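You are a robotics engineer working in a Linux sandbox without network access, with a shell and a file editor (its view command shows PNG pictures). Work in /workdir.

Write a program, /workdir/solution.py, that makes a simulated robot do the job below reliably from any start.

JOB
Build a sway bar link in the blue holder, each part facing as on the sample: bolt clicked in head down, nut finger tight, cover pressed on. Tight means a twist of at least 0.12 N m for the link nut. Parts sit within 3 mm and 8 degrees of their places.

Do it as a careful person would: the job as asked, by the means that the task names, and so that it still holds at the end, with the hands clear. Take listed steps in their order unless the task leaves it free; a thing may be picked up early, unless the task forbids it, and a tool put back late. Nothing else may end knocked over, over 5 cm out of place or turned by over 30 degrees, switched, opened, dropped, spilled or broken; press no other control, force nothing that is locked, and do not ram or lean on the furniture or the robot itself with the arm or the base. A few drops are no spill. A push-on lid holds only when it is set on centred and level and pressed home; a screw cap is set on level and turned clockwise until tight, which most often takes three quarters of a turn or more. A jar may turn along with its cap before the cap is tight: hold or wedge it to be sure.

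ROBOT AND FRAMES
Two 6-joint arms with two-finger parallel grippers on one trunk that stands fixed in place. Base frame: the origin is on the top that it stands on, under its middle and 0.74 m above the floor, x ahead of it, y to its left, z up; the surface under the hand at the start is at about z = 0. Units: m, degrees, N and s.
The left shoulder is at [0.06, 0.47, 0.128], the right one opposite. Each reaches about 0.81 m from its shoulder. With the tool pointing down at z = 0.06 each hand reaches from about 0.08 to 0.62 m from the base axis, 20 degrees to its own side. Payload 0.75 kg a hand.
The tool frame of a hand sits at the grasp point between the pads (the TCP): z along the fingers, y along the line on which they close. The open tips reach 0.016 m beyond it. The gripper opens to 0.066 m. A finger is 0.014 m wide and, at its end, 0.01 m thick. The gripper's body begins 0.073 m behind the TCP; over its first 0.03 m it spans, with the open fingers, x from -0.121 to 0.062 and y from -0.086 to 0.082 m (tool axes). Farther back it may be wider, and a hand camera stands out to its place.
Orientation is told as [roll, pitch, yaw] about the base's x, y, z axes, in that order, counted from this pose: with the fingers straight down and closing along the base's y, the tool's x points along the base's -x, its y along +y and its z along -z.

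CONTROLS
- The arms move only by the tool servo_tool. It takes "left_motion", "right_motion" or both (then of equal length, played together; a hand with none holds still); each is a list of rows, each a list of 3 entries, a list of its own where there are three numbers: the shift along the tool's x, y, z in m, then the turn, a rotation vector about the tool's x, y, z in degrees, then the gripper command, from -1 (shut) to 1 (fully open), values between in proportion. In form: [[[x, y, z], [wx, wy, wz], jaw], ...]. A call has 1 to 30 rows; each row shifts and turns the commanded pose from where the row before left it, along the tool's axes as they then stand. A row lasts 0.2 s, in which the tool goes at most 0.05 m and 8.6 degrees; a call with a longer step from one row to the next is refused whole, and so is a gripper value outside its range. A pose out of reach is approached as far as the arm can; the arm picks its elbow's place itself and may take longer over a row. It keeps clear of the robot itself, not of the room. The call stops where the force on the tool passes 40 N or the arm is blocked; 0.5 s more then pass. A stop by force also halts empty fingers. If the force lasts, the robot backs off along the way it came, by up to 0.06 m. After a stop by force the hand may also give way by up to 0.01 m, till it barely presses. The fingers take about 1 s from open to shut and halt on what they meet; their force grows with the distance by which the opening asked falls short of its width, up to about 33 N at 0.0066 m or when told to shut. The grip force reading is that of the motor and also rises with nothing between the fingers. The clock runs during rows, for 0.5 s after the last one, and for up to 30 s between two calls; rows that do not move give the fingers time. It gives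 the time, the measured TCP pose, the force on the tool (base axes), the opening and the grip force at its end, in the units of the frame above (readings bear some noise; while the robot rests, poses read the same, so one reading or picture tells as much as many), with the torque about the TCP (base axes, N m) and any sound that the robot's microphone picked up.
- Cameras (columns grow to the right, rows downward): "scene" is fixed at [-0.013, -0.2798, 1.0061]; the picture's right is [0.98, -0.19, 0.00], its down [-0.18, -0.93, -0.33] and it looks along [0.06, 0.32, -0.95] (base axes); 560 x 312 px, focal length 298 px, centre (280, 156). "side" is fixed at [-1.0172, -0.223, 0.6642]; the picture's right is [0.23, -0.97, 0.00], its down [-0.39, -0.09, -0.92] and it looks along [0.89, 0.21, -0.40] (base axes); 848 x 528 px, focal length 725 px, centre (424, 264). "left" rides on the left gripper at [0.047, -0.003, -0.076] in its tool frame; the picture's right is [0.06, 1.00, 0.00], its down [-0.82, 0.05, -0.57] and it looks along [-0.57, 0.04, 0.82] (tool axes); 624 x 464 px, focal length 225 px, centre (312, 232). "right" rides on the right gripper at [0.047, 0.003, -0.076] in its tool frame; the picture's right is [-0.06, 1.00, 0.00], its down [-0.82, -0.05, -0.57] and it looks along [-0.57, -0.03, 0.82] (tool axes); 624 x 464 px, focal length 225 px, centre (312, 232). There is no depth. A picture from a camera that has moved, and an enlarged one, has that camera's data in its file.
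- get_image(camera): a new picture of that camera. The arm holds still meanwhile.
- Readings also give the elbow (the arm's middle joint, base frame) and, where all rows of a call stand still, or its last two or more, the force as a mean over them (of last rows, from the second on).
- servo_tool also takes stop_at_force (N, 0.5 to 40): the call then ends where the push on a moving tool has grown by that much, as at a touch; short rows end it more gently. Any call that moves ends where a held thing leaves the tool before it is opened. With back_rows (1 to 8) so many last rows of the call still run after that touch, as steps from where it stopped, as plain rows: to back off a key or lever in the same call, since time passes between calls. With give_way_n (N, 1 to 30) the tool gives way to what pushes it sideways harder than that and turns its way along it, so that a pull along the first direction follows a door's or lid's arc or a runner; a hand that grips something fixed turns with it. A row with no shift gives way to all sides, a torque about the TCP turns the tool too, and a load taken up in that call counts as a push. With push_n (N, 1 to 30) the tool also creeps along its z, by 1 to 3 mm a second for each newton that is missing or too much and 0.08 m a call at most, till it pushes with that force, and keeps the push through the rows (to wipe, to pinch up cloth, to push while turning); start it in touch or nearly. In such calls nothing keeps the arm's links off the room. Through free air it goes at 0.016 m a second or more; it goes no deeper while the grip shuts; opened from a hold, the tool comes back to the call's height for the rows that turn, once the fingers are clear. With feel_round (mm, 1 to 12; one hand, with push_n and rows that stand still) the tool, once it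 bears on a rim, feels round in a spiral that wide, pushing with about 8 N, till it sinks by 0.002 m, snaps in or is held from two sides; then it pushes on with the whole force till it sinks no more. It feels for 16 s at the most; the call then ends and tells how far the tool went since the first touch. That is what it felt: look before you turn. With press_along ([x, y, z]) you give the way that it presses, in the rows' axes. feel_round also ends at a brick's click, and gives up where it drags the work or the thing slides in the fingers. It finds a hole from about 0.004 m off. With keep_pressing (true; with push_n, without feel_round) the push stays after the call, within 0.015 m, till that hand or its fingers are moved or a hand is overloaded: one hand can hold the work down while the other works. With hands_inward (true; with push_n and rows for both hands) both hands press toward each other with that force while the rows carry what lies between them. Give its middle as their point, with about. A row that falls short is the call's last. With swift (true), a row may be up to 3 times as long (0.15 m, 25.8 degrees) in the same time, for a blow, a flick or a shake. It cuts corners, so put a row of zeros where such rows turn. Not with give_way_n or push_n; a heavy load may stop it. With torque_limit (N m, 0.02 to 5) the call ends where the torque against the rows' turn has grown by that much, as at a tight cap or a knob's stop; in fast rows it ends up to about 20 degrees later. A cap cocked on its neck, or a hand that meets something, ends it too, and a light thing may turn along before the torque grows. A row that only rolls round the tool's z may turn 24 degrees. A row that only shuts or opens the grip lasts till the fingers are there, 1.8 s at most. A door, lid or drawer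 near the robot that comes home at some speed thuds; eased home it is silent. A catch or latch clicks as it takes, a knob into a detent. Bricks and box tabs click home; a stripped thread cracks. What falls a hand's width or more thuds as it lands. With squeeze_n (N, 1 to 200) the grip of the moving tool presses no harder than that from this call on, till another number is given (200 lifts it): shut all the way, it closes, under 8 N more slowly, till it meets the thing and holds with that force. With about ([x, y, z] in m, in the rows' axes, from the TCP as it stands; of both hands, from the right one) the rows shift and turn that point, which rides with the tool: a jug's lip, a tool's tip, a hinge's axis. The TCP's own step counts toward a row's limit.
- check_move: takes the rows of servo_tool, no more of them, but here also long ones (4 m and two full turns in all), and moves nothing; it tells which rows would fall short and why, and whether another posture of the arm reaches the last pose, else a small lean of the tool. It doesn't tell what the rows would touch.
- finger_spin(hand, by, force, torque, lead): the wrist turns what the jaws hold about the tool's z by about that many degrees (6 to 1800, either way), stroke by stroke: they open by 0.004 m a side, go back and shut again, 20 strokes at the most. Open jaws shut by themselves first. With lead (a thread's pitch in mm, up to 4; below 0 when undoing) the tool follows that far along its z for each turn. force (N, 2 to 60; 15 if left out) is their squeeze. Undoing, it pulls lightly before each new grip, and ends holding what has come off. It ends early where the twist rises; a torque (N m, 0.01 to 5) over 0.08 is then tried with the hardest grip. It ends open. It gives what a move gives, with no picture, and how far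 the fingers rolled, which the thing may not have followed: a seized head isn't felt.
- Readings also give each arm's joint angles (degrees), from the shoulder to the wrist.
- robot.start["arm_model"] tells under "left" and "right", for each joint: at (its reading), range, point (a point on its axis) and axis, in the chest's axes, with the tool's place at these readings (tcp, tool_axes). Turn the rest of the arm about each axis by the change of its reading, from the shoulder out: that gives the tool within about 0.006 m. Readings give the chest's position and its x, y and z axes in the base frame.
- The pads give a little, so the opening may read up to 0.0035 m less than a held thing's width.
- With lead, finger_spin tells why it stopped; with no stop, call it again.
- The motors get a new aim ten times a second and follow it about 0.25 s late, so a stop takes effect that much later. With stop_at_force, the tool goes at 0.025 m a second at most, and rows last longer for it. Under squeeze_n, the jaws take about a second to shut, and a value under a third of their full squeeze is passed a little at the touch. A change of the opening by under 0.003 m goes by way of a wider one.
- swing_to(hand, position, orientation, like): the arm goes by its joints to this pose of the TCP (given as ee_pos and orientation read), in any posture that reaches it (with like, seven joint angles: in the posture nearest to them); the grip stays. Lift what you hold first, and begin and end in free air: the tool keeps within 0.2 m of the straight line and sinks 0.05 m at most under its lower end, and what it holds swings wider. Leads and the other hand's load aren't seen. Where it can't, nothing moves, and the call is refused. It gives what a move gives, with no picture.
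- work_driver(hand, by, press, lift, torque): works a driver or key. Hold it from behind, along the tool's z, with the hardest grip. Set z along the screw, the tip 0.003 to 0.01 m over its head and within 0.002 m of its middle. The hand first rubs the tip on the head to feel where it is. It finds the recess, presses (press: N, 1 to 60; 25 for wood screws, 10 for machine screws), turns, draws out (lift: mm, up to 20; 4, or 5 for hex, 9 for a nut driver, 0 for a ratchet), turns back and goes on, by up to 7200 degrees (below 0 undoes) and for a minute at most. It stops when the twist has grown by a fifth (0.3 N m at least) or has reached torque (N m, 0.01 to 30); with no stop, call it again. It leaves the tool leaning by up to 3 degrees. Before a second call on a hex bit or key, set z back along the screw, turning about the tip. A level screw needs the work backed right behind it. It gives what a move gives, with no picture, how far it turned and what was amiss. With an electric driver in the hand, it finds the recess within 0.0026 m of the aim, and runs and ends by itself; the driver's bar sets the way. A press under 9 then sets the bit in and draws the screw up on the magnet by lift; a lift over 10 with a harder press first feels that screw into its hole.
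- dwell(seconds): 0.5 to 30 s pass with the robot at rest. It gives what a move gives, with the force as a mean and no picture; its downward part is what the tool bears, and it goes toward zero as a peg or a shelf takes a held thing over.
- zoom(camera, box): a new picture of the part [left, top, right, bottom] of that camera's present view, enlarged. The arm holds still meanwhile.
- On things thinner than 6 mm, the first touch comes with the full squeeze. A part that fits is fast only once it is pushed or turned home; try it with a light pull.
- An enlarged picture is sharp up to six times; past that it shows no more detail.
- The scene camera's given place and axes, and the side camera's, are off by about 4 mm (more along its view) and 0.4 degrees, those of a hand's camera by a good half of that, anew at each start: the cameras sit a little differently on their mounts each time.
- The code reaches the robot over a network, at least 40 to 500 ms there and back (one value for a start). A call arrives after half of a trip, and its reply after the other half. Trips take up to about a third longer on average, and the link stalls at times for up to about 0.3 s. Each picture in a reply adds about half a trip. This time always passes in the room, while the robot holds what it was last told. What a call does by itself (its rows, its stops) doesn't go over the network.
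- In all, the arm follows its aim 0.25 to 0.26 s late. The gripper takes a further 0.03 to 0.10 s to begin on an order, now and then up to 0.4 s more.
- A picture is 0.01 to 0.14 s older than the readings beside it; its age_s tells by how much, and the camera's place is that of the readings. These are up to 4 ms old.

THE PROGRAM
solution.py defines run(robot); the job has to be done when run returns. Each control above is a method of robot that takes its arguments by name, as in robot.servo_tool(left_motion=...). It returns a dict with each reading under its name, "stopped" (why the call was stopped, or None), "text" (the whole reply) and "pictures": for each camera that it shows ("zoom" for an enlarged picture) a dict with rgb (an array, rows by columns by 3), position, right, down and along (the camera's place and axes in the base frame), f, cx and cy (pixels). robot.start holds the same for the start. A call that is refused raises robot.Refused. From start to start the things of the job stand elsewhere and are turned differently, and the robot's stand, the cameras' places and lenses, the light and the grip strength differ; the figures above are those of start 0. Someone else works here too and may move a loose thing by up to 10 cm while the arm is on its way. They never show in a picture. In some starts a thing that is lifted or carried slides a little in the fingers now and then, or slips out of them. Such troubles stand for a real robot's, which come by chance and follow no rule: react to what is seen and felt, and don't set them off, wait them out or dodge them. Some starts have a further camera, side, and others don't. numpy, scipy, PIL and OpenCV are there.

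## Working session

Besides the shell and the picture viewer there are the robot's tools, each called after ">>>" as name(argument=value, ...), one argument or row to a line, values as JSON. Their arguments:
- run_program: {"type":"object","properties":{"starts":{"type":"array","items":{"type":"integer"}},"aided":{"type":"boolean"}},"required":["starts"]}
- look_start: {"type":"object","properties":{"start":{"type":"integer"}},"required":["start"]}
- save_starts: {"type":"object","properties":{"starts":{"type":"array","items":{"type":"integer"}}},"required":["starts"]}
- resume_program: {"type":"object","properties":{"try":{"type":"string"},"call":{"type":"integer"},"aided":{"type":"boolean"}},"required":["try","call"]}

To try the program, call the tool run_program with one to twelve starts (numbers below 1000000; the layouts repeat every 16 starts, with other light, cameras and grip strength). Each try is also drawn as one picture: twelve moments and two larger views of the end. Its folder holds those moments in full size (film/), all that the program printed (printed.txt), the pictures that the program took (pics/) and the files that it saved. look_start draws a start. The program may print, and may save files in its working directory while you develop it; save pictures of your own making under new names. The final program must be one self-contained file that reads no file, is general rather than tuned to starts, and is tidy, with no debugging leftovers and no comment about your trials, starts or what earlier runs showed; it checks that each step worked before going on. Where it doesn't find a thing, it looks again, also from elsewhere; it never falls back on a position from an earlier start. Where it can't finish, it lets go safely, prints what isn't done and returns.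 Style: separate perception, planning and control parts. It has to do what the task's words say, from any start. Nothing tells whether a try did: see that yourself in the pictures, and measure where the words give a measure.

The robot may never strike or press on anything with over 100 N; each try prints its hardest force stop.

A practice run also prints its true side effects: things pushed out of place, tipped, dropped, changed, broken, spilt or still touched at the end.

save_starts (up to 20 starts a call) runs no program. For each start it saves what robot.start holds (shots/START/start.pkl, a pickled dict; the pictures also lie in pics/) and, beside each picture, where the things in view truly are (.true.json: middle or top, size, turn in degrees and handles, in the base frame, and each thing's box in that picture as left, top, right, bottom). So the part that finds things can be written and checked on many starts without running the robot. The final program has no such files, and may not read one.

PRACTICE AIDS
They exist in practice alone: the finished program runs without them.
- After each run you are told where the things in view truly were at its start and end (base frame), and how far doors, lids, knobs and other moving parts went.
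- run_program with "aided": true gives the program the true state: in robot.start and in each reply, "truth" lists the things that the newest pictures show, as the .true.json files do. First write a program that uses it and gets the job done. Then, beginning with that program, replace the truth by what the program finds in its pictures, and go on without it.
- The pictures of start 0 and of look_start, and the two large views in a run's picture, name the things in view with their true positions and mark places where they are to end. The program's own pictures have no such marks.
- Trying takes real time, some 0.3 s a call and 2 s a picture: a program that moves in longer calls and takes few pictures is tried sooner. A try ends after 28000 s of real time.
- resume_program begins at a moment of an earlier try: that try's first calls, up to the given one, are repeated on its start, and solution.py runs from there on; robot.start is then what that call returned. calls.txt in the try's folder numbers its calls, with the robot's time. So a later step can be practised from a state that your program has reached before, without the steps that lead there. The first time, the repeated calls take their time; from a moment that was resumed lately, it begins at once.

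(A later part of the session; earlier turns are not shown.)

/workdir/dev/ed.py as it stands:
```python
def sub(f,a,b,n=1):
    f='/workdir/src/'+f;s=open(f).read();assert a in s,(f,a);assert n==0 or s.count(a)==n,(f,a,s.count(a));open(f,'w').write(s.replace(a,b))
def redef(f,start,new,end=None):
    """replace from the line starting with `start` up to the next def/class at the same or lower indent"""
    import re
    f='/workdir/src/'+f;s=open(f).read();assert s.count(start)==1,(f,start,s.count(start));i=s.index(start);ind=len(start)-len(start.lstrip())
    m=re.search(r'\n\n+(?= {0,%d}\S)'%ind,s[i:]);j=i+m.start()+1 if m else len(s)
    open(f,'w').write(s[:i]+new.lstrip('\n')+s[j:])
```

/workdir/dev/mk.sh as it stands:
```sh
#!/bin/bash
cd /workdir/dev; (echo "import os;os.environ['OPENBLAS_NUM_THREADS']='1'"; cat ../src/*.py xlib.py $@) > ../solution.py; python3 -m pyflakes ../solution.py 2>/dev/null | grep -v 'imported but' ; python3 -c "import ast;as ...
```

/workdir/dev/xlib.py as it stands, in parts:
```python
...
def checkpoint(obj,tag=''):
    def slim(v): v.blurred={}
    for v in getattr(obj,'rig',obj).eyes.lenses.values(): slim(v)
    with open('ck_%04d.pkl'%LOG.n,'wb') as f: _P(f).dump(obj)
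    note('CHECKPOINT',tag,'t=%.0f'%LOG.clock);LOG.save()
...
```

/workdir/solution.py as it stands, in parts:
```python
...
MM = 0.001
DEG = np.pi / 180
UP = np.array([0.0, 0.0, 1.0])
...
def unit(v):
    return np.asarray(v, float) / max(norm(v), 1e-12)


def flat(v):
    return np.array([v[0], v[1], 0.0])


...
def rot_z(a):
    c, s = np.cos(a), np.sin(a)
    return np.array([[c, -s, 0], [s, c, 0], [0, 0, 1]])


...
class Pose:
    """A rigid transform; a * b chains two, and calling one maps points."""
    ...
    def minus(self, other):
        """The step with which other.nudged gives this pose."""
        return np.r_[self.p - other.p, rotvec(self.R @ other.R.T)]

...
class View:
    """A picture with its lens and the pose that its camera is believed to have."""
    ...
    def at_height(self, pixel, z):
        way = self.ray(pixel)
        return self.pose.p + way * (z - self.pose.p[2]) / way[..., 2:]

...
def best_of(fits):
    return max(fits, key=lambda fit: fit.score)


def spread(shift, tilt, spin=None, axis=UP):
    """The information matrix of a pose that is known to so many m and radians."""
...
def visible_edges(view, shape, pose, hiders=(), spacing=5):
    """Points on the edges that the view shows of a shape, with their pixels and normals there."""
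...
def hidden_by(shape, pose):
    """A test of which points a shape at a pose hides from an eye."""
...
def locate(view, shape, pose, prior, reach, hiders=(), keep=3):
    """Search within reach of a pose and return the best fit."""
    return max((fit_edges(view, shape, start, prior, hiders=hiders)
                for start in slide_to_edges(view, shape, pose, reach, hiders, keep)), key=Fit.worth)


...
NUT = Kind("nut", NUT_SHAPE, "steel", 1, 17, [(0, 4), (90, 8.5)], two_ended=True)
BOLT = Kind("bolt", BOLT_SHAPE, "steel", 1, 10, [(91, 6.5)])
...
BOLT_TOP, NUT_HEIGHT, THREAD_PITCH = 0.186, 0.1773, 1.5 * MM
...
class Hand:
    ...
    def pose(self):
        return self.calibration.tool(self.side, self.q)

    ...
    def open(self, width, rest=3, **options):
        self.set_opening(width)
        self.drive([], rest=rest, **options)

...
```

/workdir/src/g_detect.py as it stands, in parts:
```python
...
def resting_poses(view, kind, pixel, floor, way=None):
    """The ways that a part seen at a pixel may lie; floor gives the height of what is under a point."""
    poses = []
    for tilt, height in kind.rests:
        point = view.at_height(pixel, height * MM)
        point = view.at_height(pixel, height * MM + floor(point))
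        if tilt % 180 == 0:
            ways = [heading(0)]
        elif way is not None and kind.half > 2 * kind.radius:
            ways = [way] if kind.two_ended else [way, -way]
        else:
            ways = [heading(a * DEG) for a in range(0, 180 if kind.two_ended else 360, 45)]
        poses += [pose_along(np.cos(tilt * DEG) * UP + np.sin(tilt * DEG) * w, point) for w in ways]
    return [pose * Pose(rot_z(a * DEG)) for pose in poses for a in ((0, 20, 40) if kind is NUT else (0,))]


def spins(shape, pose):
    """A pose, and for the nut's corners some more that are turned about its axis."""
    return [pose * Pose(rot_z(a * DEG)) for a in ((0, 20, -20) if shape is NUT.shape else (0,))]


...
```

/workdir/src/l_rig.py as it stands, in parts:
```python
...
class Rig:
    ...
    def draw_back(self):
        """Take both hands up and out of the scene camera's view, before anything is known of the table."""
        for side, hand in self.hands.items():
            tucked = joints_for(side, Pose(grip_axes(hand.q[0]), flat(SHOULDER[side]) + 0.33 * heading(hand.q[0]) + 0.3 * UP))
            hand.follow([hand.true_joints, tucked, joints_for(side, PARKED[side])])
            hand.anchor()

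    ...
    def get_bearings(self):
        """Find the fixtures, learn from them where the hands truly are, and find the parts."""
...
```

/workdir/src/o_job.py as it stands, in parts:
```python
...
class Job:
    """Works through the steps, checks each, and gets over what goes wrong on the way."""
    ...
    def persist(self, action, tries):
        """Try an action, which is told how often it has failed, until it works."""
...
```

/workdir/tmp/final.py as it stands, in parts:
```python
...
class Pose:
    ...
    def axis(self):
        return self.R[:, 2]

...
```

View /workdir/tmp/m246.png

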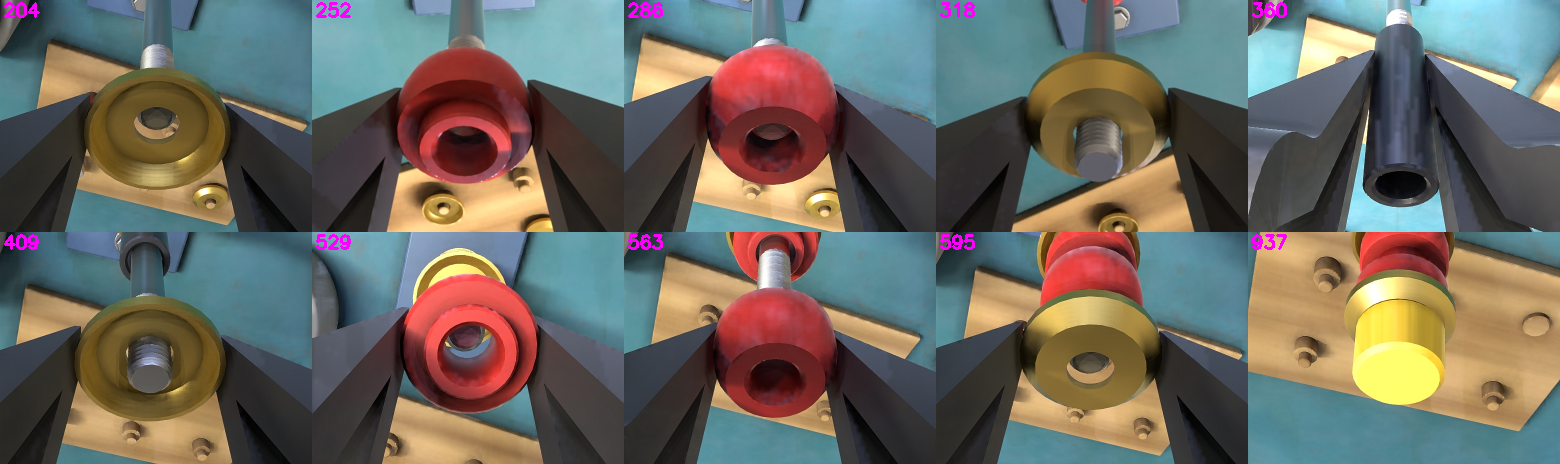

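```bash
cd /workdir; cat > tmp/t1.py <<'E'
import sys,json;sys.path.insert(0,'/workdir')
from solution import *
np.set_printoptions(precision=1,suppress=True)
def load(d,i):
    j=json.load(open(f'/workdir/runs/{d}/pics/{i:03d}_zoom.json'));j['rgb']=cv2.imread(f'/workdir/runs/{d}/pics/{i:03d}_zoom.png')[:,:,::-1]
    return View(j)
out=[]
for d,i in (('063_start246',882),('063_start246',888),('063_start246',924),('062_start224',794),('062_start224',799)):
    v=load(d,i)
    p=v.at_height(v.size/2,NUT_HEIGHT);pose=Pose(None,p)
    prior = spread((3 * MM, 3 * MM, 1.5 * MM), 1.5 * DEG, 20 * DEG)
    hid=[hidden_by(BOLT.shape,Pose(None,flat(p)+0.104*UP))]
    print(d,i,p*1000)
    fits=[]
    for a in (0,20,-20,10,-10,30):
        f=locate(v,NUT.shape,pose*Pose(rot_z(a*DEG)),prior,7*MM,hid);fits.append(f)
        print('  ',a,round(f.score,2),f.count,f.pose.minus(pose)*np.repeat([1000,1/DEG],3))
    f=best_of(fits);im=v.rgb[:,:,::-1].copy()
    for u in visible_edges(v,NUT.shape,f.pose,hid)[1]: cv2.circle(im,(int(u[0]),int(u[1])),1,(0,255,0),-1)
    out.append(im)
cv2.imwrite('tmp/o.png',np.vstack([np.hstack(out[:3]),np.hstack(out[3:]+[out[0]*0])]))
E
python3 tmp/t1.py
```

```text
063_start246 882 [118.7  43.9 177.3]
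   0 0.62 259 [-1.   1.7  0.5  0.1  2.9  5.9]
   20 0.24 263 [-0.4  1.5  1.2 -0.3  1.2 17.1]
   -20 0.2 266 [ -0.3   1.    2.5   0.4  -0.5 -19.3]
   10 0.61 260 [-1.   1.7  0.5 -0.   3.   5.9]
   -10 0.23 262 [-0.4  1.3  1.9 -0.   0.3 -5.8]
   30 0.2 293 [ 0.4  3.1  4.9 -0.  -1.5 30.3]
063_start246 888 [118.8  43.7 177.3]
   0 0.6 264 [-0.9  1.8  0.5 -0.   3.   5.9]
   20 0.25 263 [-0.3  1.8  1.2  0.5  1.  17.4]
   -20 0.21 265 [ -0.1   1.4   1.7   0.2  -1.1 -17.3]
   10 0.6 264 [-0.9  1.8  0.5 -0.   3.   5.9]
   -10 0.22 252 [-0.2  1.5  1.7 -0.1  0.2 -6.8]
   30 0.21 288 [-0.1  1.2  1.9 -0.8 -1.1 28.7]
063_start246 924 [131.6  57.3 177.3]
   0 0.55 259 [-1.6 -1.8 -0.7  0.4 -1.1  5.7]
   20 0.26 252 [-1.6 -1.2  2.1  0.1 -1.  15.2]
   -20 0.25 283 [ -2.1  -1.4   2.6  -1.3  -0.5 -16.9]
   10 0.67 244 [-1.6 -1.8 -0.8  1.1 -2.3  6.4]
   -10 0.26 273 [-1.4 -1.1  1.4  0.2 -0.1 -0.9]
   30 0.2 285 [-1.  -0.8  2.1 -0.8 -0.4 27.9]
062_start224 794 [ 77.3 -55.9 177.3]
   0 0.56 230 [-2.4 -0.5 -2.5  2.3  0.2  4.4]
   20 0.27 224 [-1.2 -0.7  0.4 -0.5 -0.7 18.9]
   -20 0.23 251 [ -1.2  -0.5   0.7   0.2  -0.1 -17.8]
   10 0.54 232 [-2.3 -0.4 -1.8  2.4  0.1  4.7]
   -10 0.28 246 [-1.8 -0.5  1.1 -0.1 -0.2 -4.1]
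   30 0.25 213 [ 1.2 -3.  -0.9  0.2  0.4 27.2]
062_start224 799 [ 77.  -55.7 177.3]
   0 0.5 226 [-1.8  0.1 -1.1  0.6 -0.   4.5]
   20 0.28 212 [-1.  -0.1 -0.1 -1.1 -0.3 15.9]
   -20 0.25 207 [ -1.9  -0.4  -0.4  -0.    0.9 -18.1]
   10 0.59 208 [-1.7  0.1 -1.3 -0.4 -2.3  4.7]
   -10 0.3 227 [-1.3  0.1 -0.3 -0.6 -1.  -4.4]
   30 0.24 207 [ 1.3 -2.3 -0.6  0.6  1.  30. ]
```

View /workdir/tmp/o.png

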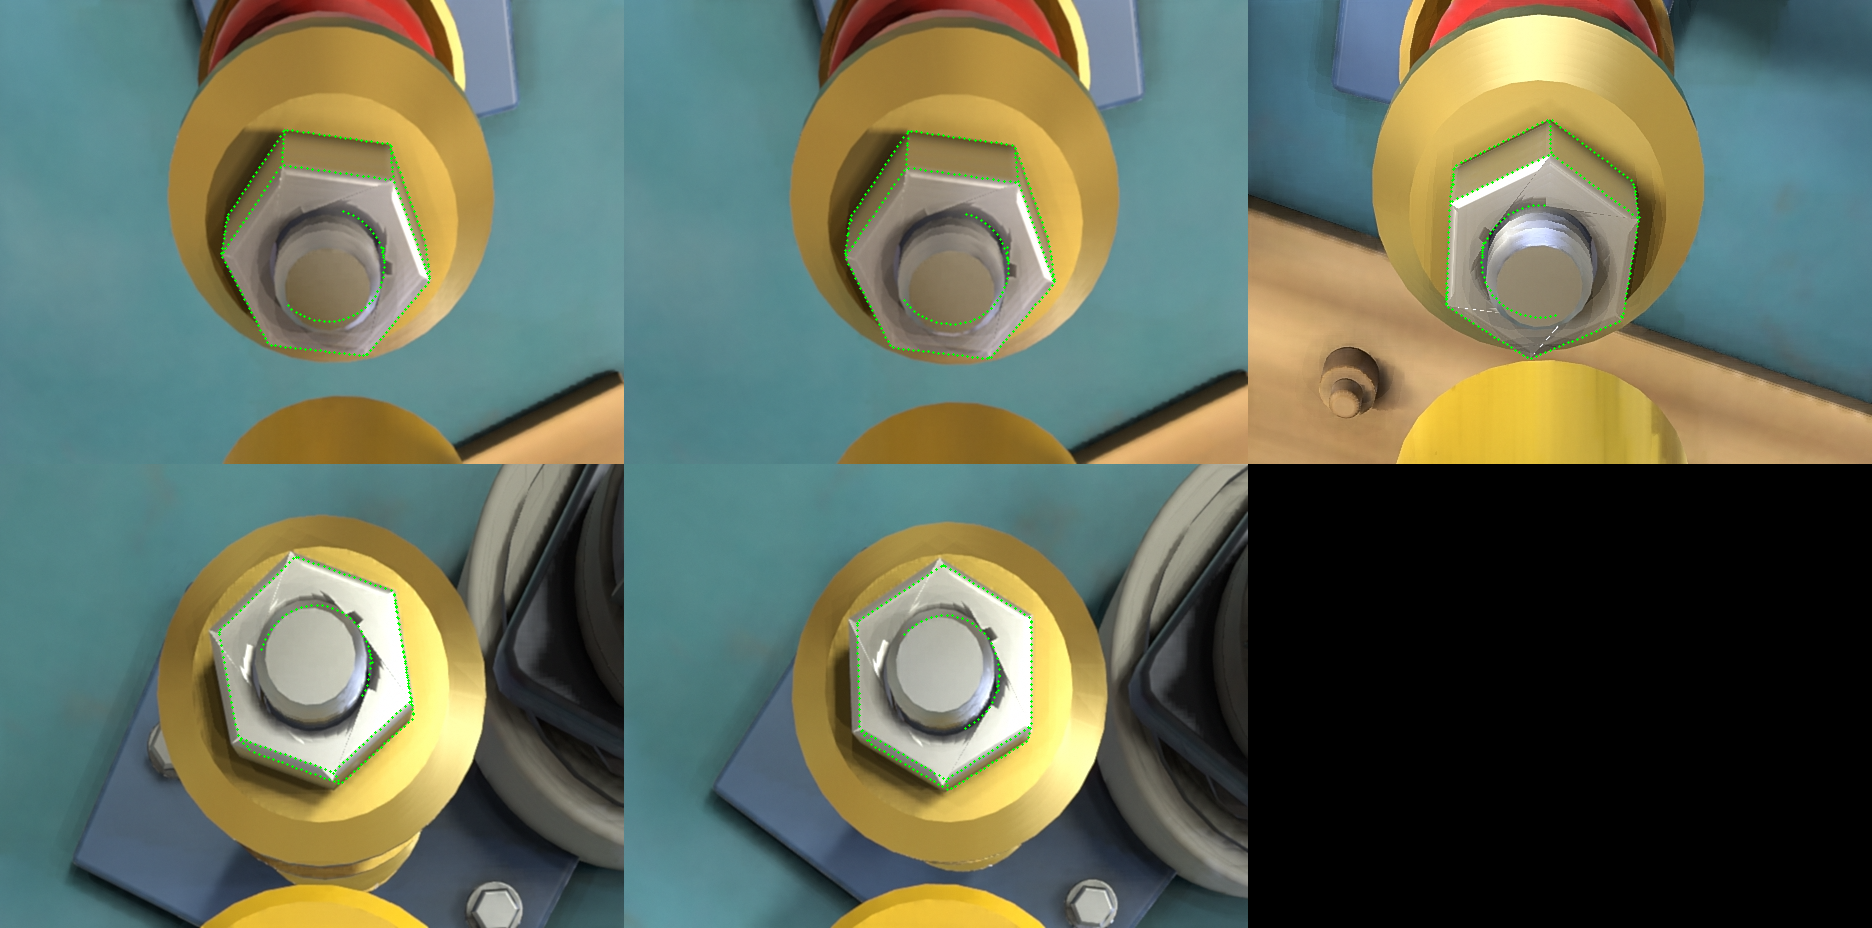

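```bash
cd /workdir; cp solution.py tmp/solution_063.py; cat >> tmp/t1.py <<'E'
for d,i,true in (('063_start246',882,5.9),('063_start246',924,6.2),('062_start224',794,4.5)):
    v=load(d,i);p=v.at_height(v.size/2,NUT_HEIGHT);hid=[hidden_by(BOLT.shape,Pose(None,flat(p)+0.104*UP))]
    for dz in (0,3*MM,-3*MM):
        pose=Pose(None,p+dz*unit(p-v.pose.p))
        print(d,i,dz,[ (o,round(locate(v,NUT.shape,pose*Pose(rot_z((true+o)*DEG)),prior,7*MM,hid).score,2)) for o in (-12,-10,-8,-6,-4,0,4,6,8,10,12)])
E
python3 tmp/t1.py | tail -9; cat dev/y5.py; cat dev/xlib.py | head -70
```

```text
063_start246 882 0 [(-12, 0.25), (-10, 0.27), (-8, 0.62), (-6, 0.62), (-4, 0.62), (0, 0.61), (4, 0.61), (6, 0.32), (8, 0.25), (10, 0.25), (12, 0.25)]
063_start246 882 0.003 [(-12, 0.26), (-10, 0.29), (-8, 0.47), (-6, 0.48), (-4, 0.61), (0, 0.61), (4, 0.48), (6, 0.27), (8, 0.27), (10, 0.26), (12, 0.23)]
063_start246 882 -0.003 [(-12, 0.25), (-10, 0.26), (-8, 0.26), (-6, 0.29), (-4, 0.35), (0, 0.61), (4, 0.37), (6, 0.32), (8, 0.33), (10, 0.24), (12, 0.25)]
063_start246 924 0 [(-12, 0.31), (-10, 0.3), (-8, 0.34), (-6, 0.37), (-4, 0.65), (0, 0.67), (4, 0.67), (6, 0.5), (8, 0.49), (10, 0.33), (12, 0.26)]
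063_start246 924 0.003 [(-12, 0.34), (-10, 0.35), (-8, 0.5), (-6, 0.61), (-4, 0.62), (0, 0.63), (4, 0.62), (6, 0.52), (8, 0.35), (10, 0.35), (12, 0.33)]
063_start246 924 -0.003 [(-12, 0.31), (-10, 0.41), (-8, 0.35), (-6, 0.35), (-4, 0.43), (0, 0.46), (4, 0.33), (6, 0.29), (8, 0.28), (10, 0.29), (12, 0.27)]
062_start224 794 0 [(-12, 0.26), (-10, 0.51), (-8, 0.45), (-6, 0.56), (-4, 0.56), (0, 0.56), (4, 0.54), (6, 0.54), (8, 0.37), (10, 0.29), (12, 0.27)]
062_start224 794 0.003 [(-12, 0.27), (-10, 0.27), (-8, 0.56), (-6, 0.56), (-4, 0.56), (0, 0.56), (4, 0.56), (6, 0.56), (8, 0.56), (10, 0.3), (12, 0.3)]
062_start224 794 -0.003 [(-12, 0.31), (-10, 0.62), (-8, 0.61), (-6, 0.54), (-4, 0.54), (0, 0.61), (4, 0.61), (6, 0.62), (8, 0.62), (10, 0.32), (12, 0.33)]
quiet()


import time,pickle,os,sys,traceback,io
np.set_printoptions(precision=2,suppress=True,linewidth=200)
class Log:
    def __init__(s,robot): s.r=robot;s.L=[];s.start=robot.start;s.Refused=robot.Refused;s.n=0;s.tag=None;s.truth=robot.start.get('truth');s.clock=0
    def __getattr__(s,n):
        def f(**k):
            t=time.time();s.n+=1
            try: r=getattr(s.r,n)(**k)
            except s.Refused as e: note('REFUSED',n,e);raise
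            e={kk:v for kk,v in r.items() if kk!='pictures'}
            e['cams']={c:{kk:v for kk,v in p.items() if kk!='rgb'} for c,p in r.get('pictures',{}).items()}
            for c,p in r.get('pictures',{}).items(): cv2.imwrite('im_%04d.png'%s.n,p['rgb'][:,:,::-1])
            if r.get('truth'): s.truth=r['truth']
            s.clock=r.get('clock',s.clock)
            s.L.append(dict(n=s.n,fn=n,args=k,r=e,wall=time.time()-t,t0=t,tag=s.tag))
            return r
        return f
    def save(s): pickle.dump(s.L,open('log.pkl','wb'))
LOG=None
def note(*a):
    with open('notes.txt','a') as f: print('[%d]'%(LOG.n if LOG else 0),*a,file=f)
def _named(): return {k:v for k,v in globals().items() if isinstance(v,(Kind,Shape,type)) and (not isinstance(v,type) or v.__module__==__name__)}
class _P(pickle.Pickler):
    def persistent_id(s,o):
        if o is LOG: return 'LOG'
        if isinstance(o,(Kind,Shape,type)):
            for k,v in _named().items():
                if v is o: return k
class _U(pickle.Unpickler):
    def persistent_load(s,k): return globals()[k]
def checkpoint(obj,tag=''):
    def slim(v): v.blurred={}
    for v in getattr(obj,'rig',obj).eyes.lenses.values(): slim(v)
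    with open('ck_%04d.pkl'%LOG.n,'wb') as f: _P(f).dump(obj)
    note('CHECKPOINT',tag,'t=%.0f'%LOG.clock);LOG.save()
def restore(run,n):
    if LOG: LOG.n=n
    return _U(open('/workdir/runs/%s/ck_%04d.pkl'%(run,n),'rb')).load()
def run(robot):
    global LOG
    LOG=L=Log(robot);pickle.dump(robot.start,open('start.pkl','wb'))
    try: main(L)
    except KeyError as e: note(traceback.format_exc());print('KeyError',e)
    except Exception: note(traceback.format_exc());print(traceback.format_exc()[-500:])
    finally: L.save()
def tr(name,near=None):
    return [(t['centre'],t.get('tilt'),t.get('foot_top_z'),t['yaw']) for t in LOG.truth or [] if name in t['name'] and (near is None or norm(flat(np.array(t['centre'])-near))<0.03)]
def refoot(rig,foot):
    c=rig.calibration;c.footing={'left':np.zeros(3),'right':np.r_[foot,0]*MM}
    c.told_mount['right'].p[:2]=(0.047,0.0029)
    for s in c.sightings:
        if s.source=='right': s.q=joints_for('right',s.told*c.told_mount['right'].inv)
    c.solve();c.solve();h=rig.hands['right']
    h.q=joints_for('right',tool_at('right',h.q).moved(c.footing['right']));h.aim=joints_for('right',tool_at('right',h.aim).moved(c.footing['right']))
    for p,st in zip(rig.scene.stack,STEPS): p.pose=st.seat(rig.scene.fixture('holder'))
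    rig.scene.expect_pegged_parts()
def quiet():
    global note
    old=note
    def note(*a):
        if a[0] not in ('   nudge',): old(*a)
def brief(r): return ' | '.join(l for l in r['text'].splitlines() if not re.match(r'(left|right)_|chest|clock|(left|right) joints',l))[:700]
```

```bash
cd /workdir/dev; python3 - <<'E'
from ed import *
sub('g_detect.py','''    """A pose, and for the nut's corners some more that are turned about its axis."""
    return [pose * Pose(rot_z(a * DEG)) for a in ((0, 20, -20) if shape is NUT.shape else (0,))]''','''    """A pose, and for the nut's corners some more that are turned about its axis."""
    return [pose * Pose(rot_z(a * DEG)) for a in (np.arange(-22.5, 31, 7.5) if shape is NUT.shape else [0])]''')
sub('g_detect.py','''    return [pose * Pose(rot_z(a * DEG)) for pose in poses for a in ((0, 20, 40) if kind is NUT else (0,))]''','''    return [turned for pose in poses for turned in spins(kind.shape, pose)[::2]]''')
E
cat > y10.py <<'E'
def main(robot):
    job=Job(robot)
    job.rig.draw_back()
    job.persist(lambda failures: job.rig.get_bearings(), 3)
    checkpoint(job,'bearings')
E
./mk.sh y5.py y10.py
```

```text
(no output)
```

>>> run_program(
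  starts=[240],
)

```text
start 240: the program ran to its end; ended at 200 s after 91 calls; force stops 0; side effects: none; picture: runs/064_start240/film.png
truly, at the start (base frame, m): dished washer middle [0.058, 0.124, 0.023], turned -73.0 degrees; red bushing middle [-0.071, 0.221, 0.014], turned -158.0 degrees; red bushing middle [0.008, -0.259, 0.029], turned -66.0 degrees; dished washer middle [0.154, -0.267, 0.018], turned -66.0 degrees; black spacer middle [0.097, -0.028, 0.036], turned 175.0 degrees; dished washer middle [0.068, -0.233, 0.023], turned -66.0 degrees; red bushing middle [0.056, -0.181, 0.01], turned 121.0 degrees; red bushing middle [0.12, 0.143, 0.029], turned -73.0 degrees; dished washer middle [-0.023, 0.167, 0.018], turned -73.0 degrees; long link bolt middle [0.101, 0.205, 0.091], turned -73.0 degrees; link nut middle [0.034, -0.319, 0.023], turned -66.0 degrees; yellow nut cover middle [0.074, -0.344, 0.018], turned -62.0 degrees; grease tube middle [0.49, 0.31, 0.075], turned -96.0 degrees; sample link middle [0.29, -0.14, 0.094], turned -90.0 degrees; sample sign middle [0.29, -0.265, 0.023], turned -90.0 degrees; washer fluid jug middle [0.49, -0.52, 0.135], turned -82.0 degrees
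truly, at the end (base frame, m): dished washer middle [0.058, 0.124, 0.023], turned -73.0 degrees; red bushing middle [-0.071, 0.221, 0.014], turned -158.0 degrees; red bushing middle [0.008, -0.259, 0.029], turned -66.0 degrees; dished washer middle [0.154, -0.267, 0.018], turned -66.0 degrees; black spacer middle [0.097, -0.028, 0.036], turned 175.0 degrees; dished washer middle [0.068, -0.233, 0.023], turned -66.0 degrees; red bushing middle [0.056, -0.181, 0.01], turned 121.0 degrees; red bushing middle [0.12, 0.143, 0.029], turned -73.0 degrees; dished washer middle [-0.023, 0.167, 0.018], turned -73.0 degrees; long link bolt middle [0.101, 0.205, 0.091], turned -73.0 degrees; link nut middle [0.034, -0.319, 0.023], turned -66.0 degrees; yellow nut cover middle [0.074, -0.344, 0.018], turned -62.0 degrees; nut board middle [0.082, -0.265, 0.013], turned -66.0 degrees; sample link middle [0.29, -0.14, 0.094], turned -90.0 degrees; sample sign middle [0.29, -0.265, 0.023], turned -90.0 degrees; bolt board middle [0.048, 0.158, 0.017], turned -73.0 degrees
Trying again: the right hand cannot tell where it is.
```

```bash
cd /workdir; grep -v "route\|follow\|drive" runs/064_start240/notes.txt | cut -c1-200 | head -70
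```

```text
[14] sample 0.8961778 2.6354158 [ 0.28 -0.12] [ 0.29 -0.12  0.  ] 0.4090838406070482 0.5609953736584633
[15] tips left 0.8
[17] fixture left bolt board doubt 29.0 score 0.72 True 2.3600247154930343 [ 16.56 -21.8   -4.49  -0.31  -3.28  -2.13]
[19] fixture left bolt board doubt 1.5 score 0.73 True 1.4416513956759573 [ 1.07  1.5   0.03  0.49 -0.34  0.07]
[21] fixture left bolt board doubt 0.9 score 0.72 True 1.0591402498382938 [-0.44 -0.33  0.33  0.11 -0.19  0.04]
[23] fixture left bolt board doubt 1.9 score 0.75 True 1.8599459908286888 [ 0.58  0.23 -0.27 -0.3  -0.19  0.01]
[25] fixture left bolt board doubt 1.5 score 0.58 True 2.3763146999195546 [ 0.89 -0.54 -1.23  0.23 -0.05 -0.06]
[26] tips left 0.78
[28] fixture left holder doubt 1.6 score 0.62 True 2.7407138590752553 [ 0.37 -2.19  0.49 -0.34 -1.67  0.55]
[30] fixture left holder doubt 1.0 score 0.55 True 1.2972972713420448 [ 0.24 -0.03 -0.24 -0.21 -1.08  0.18]
[31] tips right 0.74
[35] fixture right bolt board doubt 29.4 score 0.68 True 2.737181177666527 [12.81 -9.81 -8.23 -2.94  0.23 -1.68]
[37] fixture right bolt board doubt 3.0 score 0.63 True 1.8141807708241262 [ 0.21  0.93 -1.12 -0.56  0.47 -0.06]
[38] tips right 0.74
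[39] tips right 0.72
[41] fixture right bolt board doubt 25.5 score 0.63 True 2.3513168022930655 [ 12.23  -7.89 -10.77  -2.15   1.26  -2.02]
[43] fixture right bolt board doubt 4.5 score 0.66 True 2.4682869328257526 [ 2.74 -1.89 -3.02 -1.34 -1.01 -0.3 ]
[44] tips right 0.74
[44] TROUBLE the right hand cannot tell where it is
[57] sample 0.9134778 2.5836751 [ 0.28 -0.14] [ 0.28 -0.14  0.  ] -0.04527198928288039 0.5804230030347277
[58] tips left 0.78
[60] fixture left bolt board doubt 0.4 score 0.75 True 1.16365318521433 [-0.43 -0.11 -0.03  0.05 -0.07 -0.01]
[62] fixture left bolt board doubt 0.4 score 0.74 True 0.5943998587934143 [-0.15  0.18 -0.13 -0.   -0.02 -0.01]
[64] fixture left bolt board doubt 0.3 score 0.71 True 1.491086048562901 [ 0.11  0.46 -0.    0.18 -0.24 -0.01]
[66] fixture left bolt board doubt 0.5 score 0.75 True 1.3308426428108628 [ 0.13  0.18 -0.72 -0.24 -0.18  0.02]
[68] fixture left bolt board doubt 0.6 score 0.58 True 2.6349960180258933 [ 0.68 -0.39  0.63  0.2  -0.07 -0.09]
[69] tips left 0.78
[71] fixture left holder doubt 0.6 score 0.62 True 2.4359346567055282 [-0.56 -0.66  0.35 -0.6  -1.21  0.04]
[73] fixture left holder doubt 0.6 score 0.56 True 1.2725503214736158 [ 0.12  0.22  0.13 -0.18 -1.06  0.11]
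[74] tips right 0.72
[78] fixture right nut board doubt 27.5 score 0.74 True 1.7861429519127017 [ 11.96 -10.51  -2.21  -1.93  -0.17  -2.6 ]
[80] fixture right nut board doubt 1.5 score 0.75 True 1.495357533346324 [-0.7   0.15  0.26 -0.41  0.5  -0.11]
[82] fixture right nut board doubt 0.8 score 0.74 True 1.7564104970343288 [ 1.4   0.37  0.08  0.09 -0.05 -0.06]
[84] fixture right nut board doubt 0.8 score 0.75 True 1.3081923792316232 [-0.07 -0.07  1.65  0.06  0.04 -0.07]
[86] fixture right nut board doubt 0.5 score 0.73 True 0.9524002312594739 [ 0.09  0.31 -0.2  -0.15  0.1   0.03]
[87] tips right 0.76
[89] fixture right holder doubt 2.0 score 0.56 True 3.0219829129479483 [ 1.37  2.45 -1.12  1.55 -0.67  0.2 ]
[91] fixture right holder doubt 0.9 score 0.65 True 2.1241000957473144 [ 0.26  0.43  1.55 -0.35 -0.71  0.14]
[91] sample 0.9116733 2.6132631 [ 0.28 -0.13] [ 0.29 -0.14  0.  ] 0.45338267653102354 0.5727590108462192
[91]    seen bushing [-71.55 218.15  13.39] [-0.38  0.93 -0.01] 0.7 0.89
[91]    seen bushing [  58.73 -186.42    9.54] [-0.08 -0.01 -1.  ] 0.59 0.92
[91]    seen cover [  76.41 -345.     17.61] [-0.16  0.35  0.92] 0.47 0.72
[91]    seen spacer [ 98.21 -30.9   35.43] [-0.01  0.01  1.  ] 0.53 0.68
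[91]    seen spacer [ 37.69 185.74  36.43] [-0.18  0.08  0.98] 0.54 0.68
[91]    seen spacer [ 98.22 -30.92  35.49] [-0.01  0.01  1.  ] 0.53 0.92
[91]    seen spacer [ 278.43 -230.34   27.73] [-0.14  0.01  0.99] 0.46 0.62
[91] CHECKPOINT bearings t=199
```

```bash
cd /workdir/dev; cat vl.py | head -60; sed -n '/^def find_boards/,/^def find_sample/p' ../src/g_detect.py; sed -n '/def sight_from/,/def overview/p' ../src/l_rig.py
```

```text
import pickle,glob,sys,json,time
import os
for _f in sorted(os.listdir('/workdir/src')):
    if _f.endswith('.py'): exec(compile(open('/workdir/src/'+_f).read(),_f,'exec'))
from mont import mont
np.set_printoptions(precision=2,suppress=True,linewidth=200)
_L={}
def log(run):
    if run not in _L: _L[run]={e['n']:e for e in pickle.load(open(f'/workdir/runs/{run}/log.pkl','rb'))}
    return _L[run]
def view(run,n):
    c=dict(list(log(run)[n]['r']['cams'].values())[0]);c['rgb']=cv2.imread(f'/workdir/runs/{run}/im_{n:04d}.png')[:,:,::-1]
    return View(c,log(run)[n]['args']['camera'])
def draw(v,items,k=2,crop=True,hiders=()):
    im=cv2.resize(v.rgb[:,:,::-1],None,fx=k,fy=k,interpolation=cv2.INTER_CUBIC);U=[]
    for sh,po in items:
        P,uv,n=visible_edges(v,sh,po,hiders);U.append(uv)
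        for u in uv: cv2.circle(im,tuple(int(round((x*k-0.5)*16)) for x in u),14,(0,255,0),-1,cv2.LINE_AA,4)
    if crop and len(np.vstack(U)):
        U=np.vstack(U)*k;c=(U.min(0)+U.max(0))/2;r=max((U.max(0)-U.min(0)).max()*0.58,30)
        im=cv2.getRectSubPix(im,(int(2*r),int(2*r)),tuple(map(float,c)))
    return im
def shapefit(make,x0,obs,free,prior=None,sc=(5,3,2,1.5,1.2,1.2)):
    """obs: list of [view,pose]; make(dict)->Shape"""
    x=dict(x0)
    for s in sc:
        sh=make(x);Js=[];n=len(free);rows=[]
        for i,o in enumerate(obs):
            v,po=o[:2];P,uv,nr=visible_edges(v,sh,po,spacing=3);f,w=find_edges(v,uv,nr,s)
            J=np.zeros((len(P),n+6*len(obs)));J[:,n+6*i:n+6*i+6]=edge_jacobian(v,P,nr,po.p)
            for j,k in enumerate(free):
                y=dict(x);y[k]+=0.02;P2,uv2,n2=visible_edges(v,make(y),po,spacing=3)
                from scipy.spatial import cKDTree
                d,ix=cKDTree(np.c_[P2,n2*0.002]).query(np.c_[P,nr*0.002])
                dd=((uv2[ix]-uv)*(nr+n2[ix])/2).sum(1)/0.02;dd[d>0.0006]=0;dd[np.abs(dd)>2*v.f/v.pose.inv(po.p)[2]*MM]=0;J[:,j]=dd
            rows.append((J,f,w))
        J,f,w=(np.concatenate(z) for z in zip(*rows));st=np.zeros(J.shape[1])
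        pr=np.diag(np.r_[np.ones(n)*3,np.tile([1e3,1e3,1e3,100,100,100],len(obs))])
        for _ in range(8):
            W=w/(1+((f-J@st)/(0.6*s))**2)**2;H=J.T@(J*W[:,None])+pr;st=np.linalg.solve(H,J.T@(W*f))
        for j,k in enumerate(free): x[k]+=st[j]
        for i,o in enumerate(obs): o[1]=o[1].nudged(st[n+6*i:n+6*i+6])
    sd=np.sqrt(np.diag(np.linalg.inv(H)))[:n]
    print({k:(round(float(x[k]),2),round(float(s),2)) for k,s in zip(free,sd)},'score',np.mean(w*np.exp(-0.5*(f-J@st)**2)))
    return x
def heat(v,po,rmax,z0,z1,st=0.1,rmin=3):
    a=np.linspace(0,2*np.pi,90,endpoint=False);rs=np.arange(rmin,rmax,st);zs=np.arange(z0,z1,st)
    b=cv2.GaussianBlur(v.tone,(0,0),0.8);gx,gy=(cv2.Sobel(b,cv2.CV_32F,*d)/8 for d in ((1,0),(0,1)));g=np.sqrt((gx**2+gy**2).sum(2));g=(g/(g+0.3)).astype(np.float32)
    H=[]
    for z in zs:
        P=np.stack([rs[:,None]*np.cos(a),rs[:,None]*np.sin(a),np.full((len(rs),len(a)),z)],-1)*MM
        uv=(v.pixels(po(P))-0.5).astype(np.float32);H.append(cv2.remap(g,uv[...,0],uv[...,1],cv2.INTER_LINEAR).mean(1))
    H=np.array(H);pk=np.argwhere(H==cv2.dilate(H,np.ones((9,7))));pk=pk[np.argsort(-H[pk[:,0],pk[:,1]])][:10]
    return H,[(round(float(rs[j]),2),round(float(zs[i]),2),round(float(H[i,j]),2)) for i,j in pk]
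def pv(run,n):
    c=json.load(open(f'/workdir/runs/{run}/pics/{n}.json'));c['rgb']=cv2.imread(f'/workdir/runs/{run}/pics/{n}.png')[:,:,::-1];return View(c)
def truth(s):
    T={}
    for f in glob.glob(f'/workdir/shots/{s%16}/pics/*.true.json'):
        for t in json.load(open(f))['things']: T[(t['name'],tuple(t['centre']))]=t
def find_boards(view, masks):
    """Fits of the parts boards by name; what stands on the pegs tells which is which, and which way round."""
    def score(shape, pose):
        return fit_edges(view, shape, pose, spread(0.8 * MM, 0.5 * DEG), (2.5, 1.5, 1.2)).score

    def pegs_match(pose):
        return np.mean([score(kind.shape, pose * place) for kind, place in SHARED_PEGS])

    found = {}
    for slab in find_slabs(view, masks):
        slab = fit_flat(view, BOARD, slab).pose
        pose = max((slab, slab * Pose(rot_z(np.pi))), key=pegs_match)
        nut, cup = score(NUT.shape, pose * PEGGED["nut board"][-1][1]), score(BOLT_CUP, pose)
        if pegs_match(pose) > 0.35 and max(nut - 0.1, cup) > 0.38:
            name = "nut board" if nut > cup + 0.17 else "bolt board"
            found[name] = fit_edges(view, FIXTURES[name], pose, spread(2 * MM, 0.5 * DEG), (2, 1.2))
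    return found


def find_sample(view, masks, boards):
    def sight_from(self, hand, names, turn, pitch, distance):
        """Sight the nearest of some fixtures that the hand can get a look at in this way."""
        shoulder = SHOULDER[hand.side]
        for name in sorted(self.scene.fixtures & names, key=lambda name: norm(self.scene.fixture(name).p - shoulder)):
            for pose in self.planner.lookouts(hand.side, self.scene.fixture(name).p, turn * DEG, pitch * DEG, distance, 20 * MM):
                self.travel(hand, pose)
                return self.sight_fixture(hand, name)
        return False

    def calibrate(self, hand):
        for looks in (FAR_LOOKS, FAR_LOOKS[:1] + FAR_LOOKS[:0:-1]):
            self.sight_fingertips(hand)
            boards = self.scene.fixtures - {"holder"} or {"holder"}
            taken = sum(self.sight_from(hand, boards, *look) for look in looks)
            self.sight_fingertips(hand)
            if taken >= 3:
                for look in NEAR_LOOKS:
                    self.sight_from(hand, {"holder"}, *look)
                return
            self.calibration.unlearn([s for s in self.calibration.sightings if s.source == hand.side])
        raise Stuck(f"the {hand.side} hand cannot tell where it is")

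    def overview(self):
```

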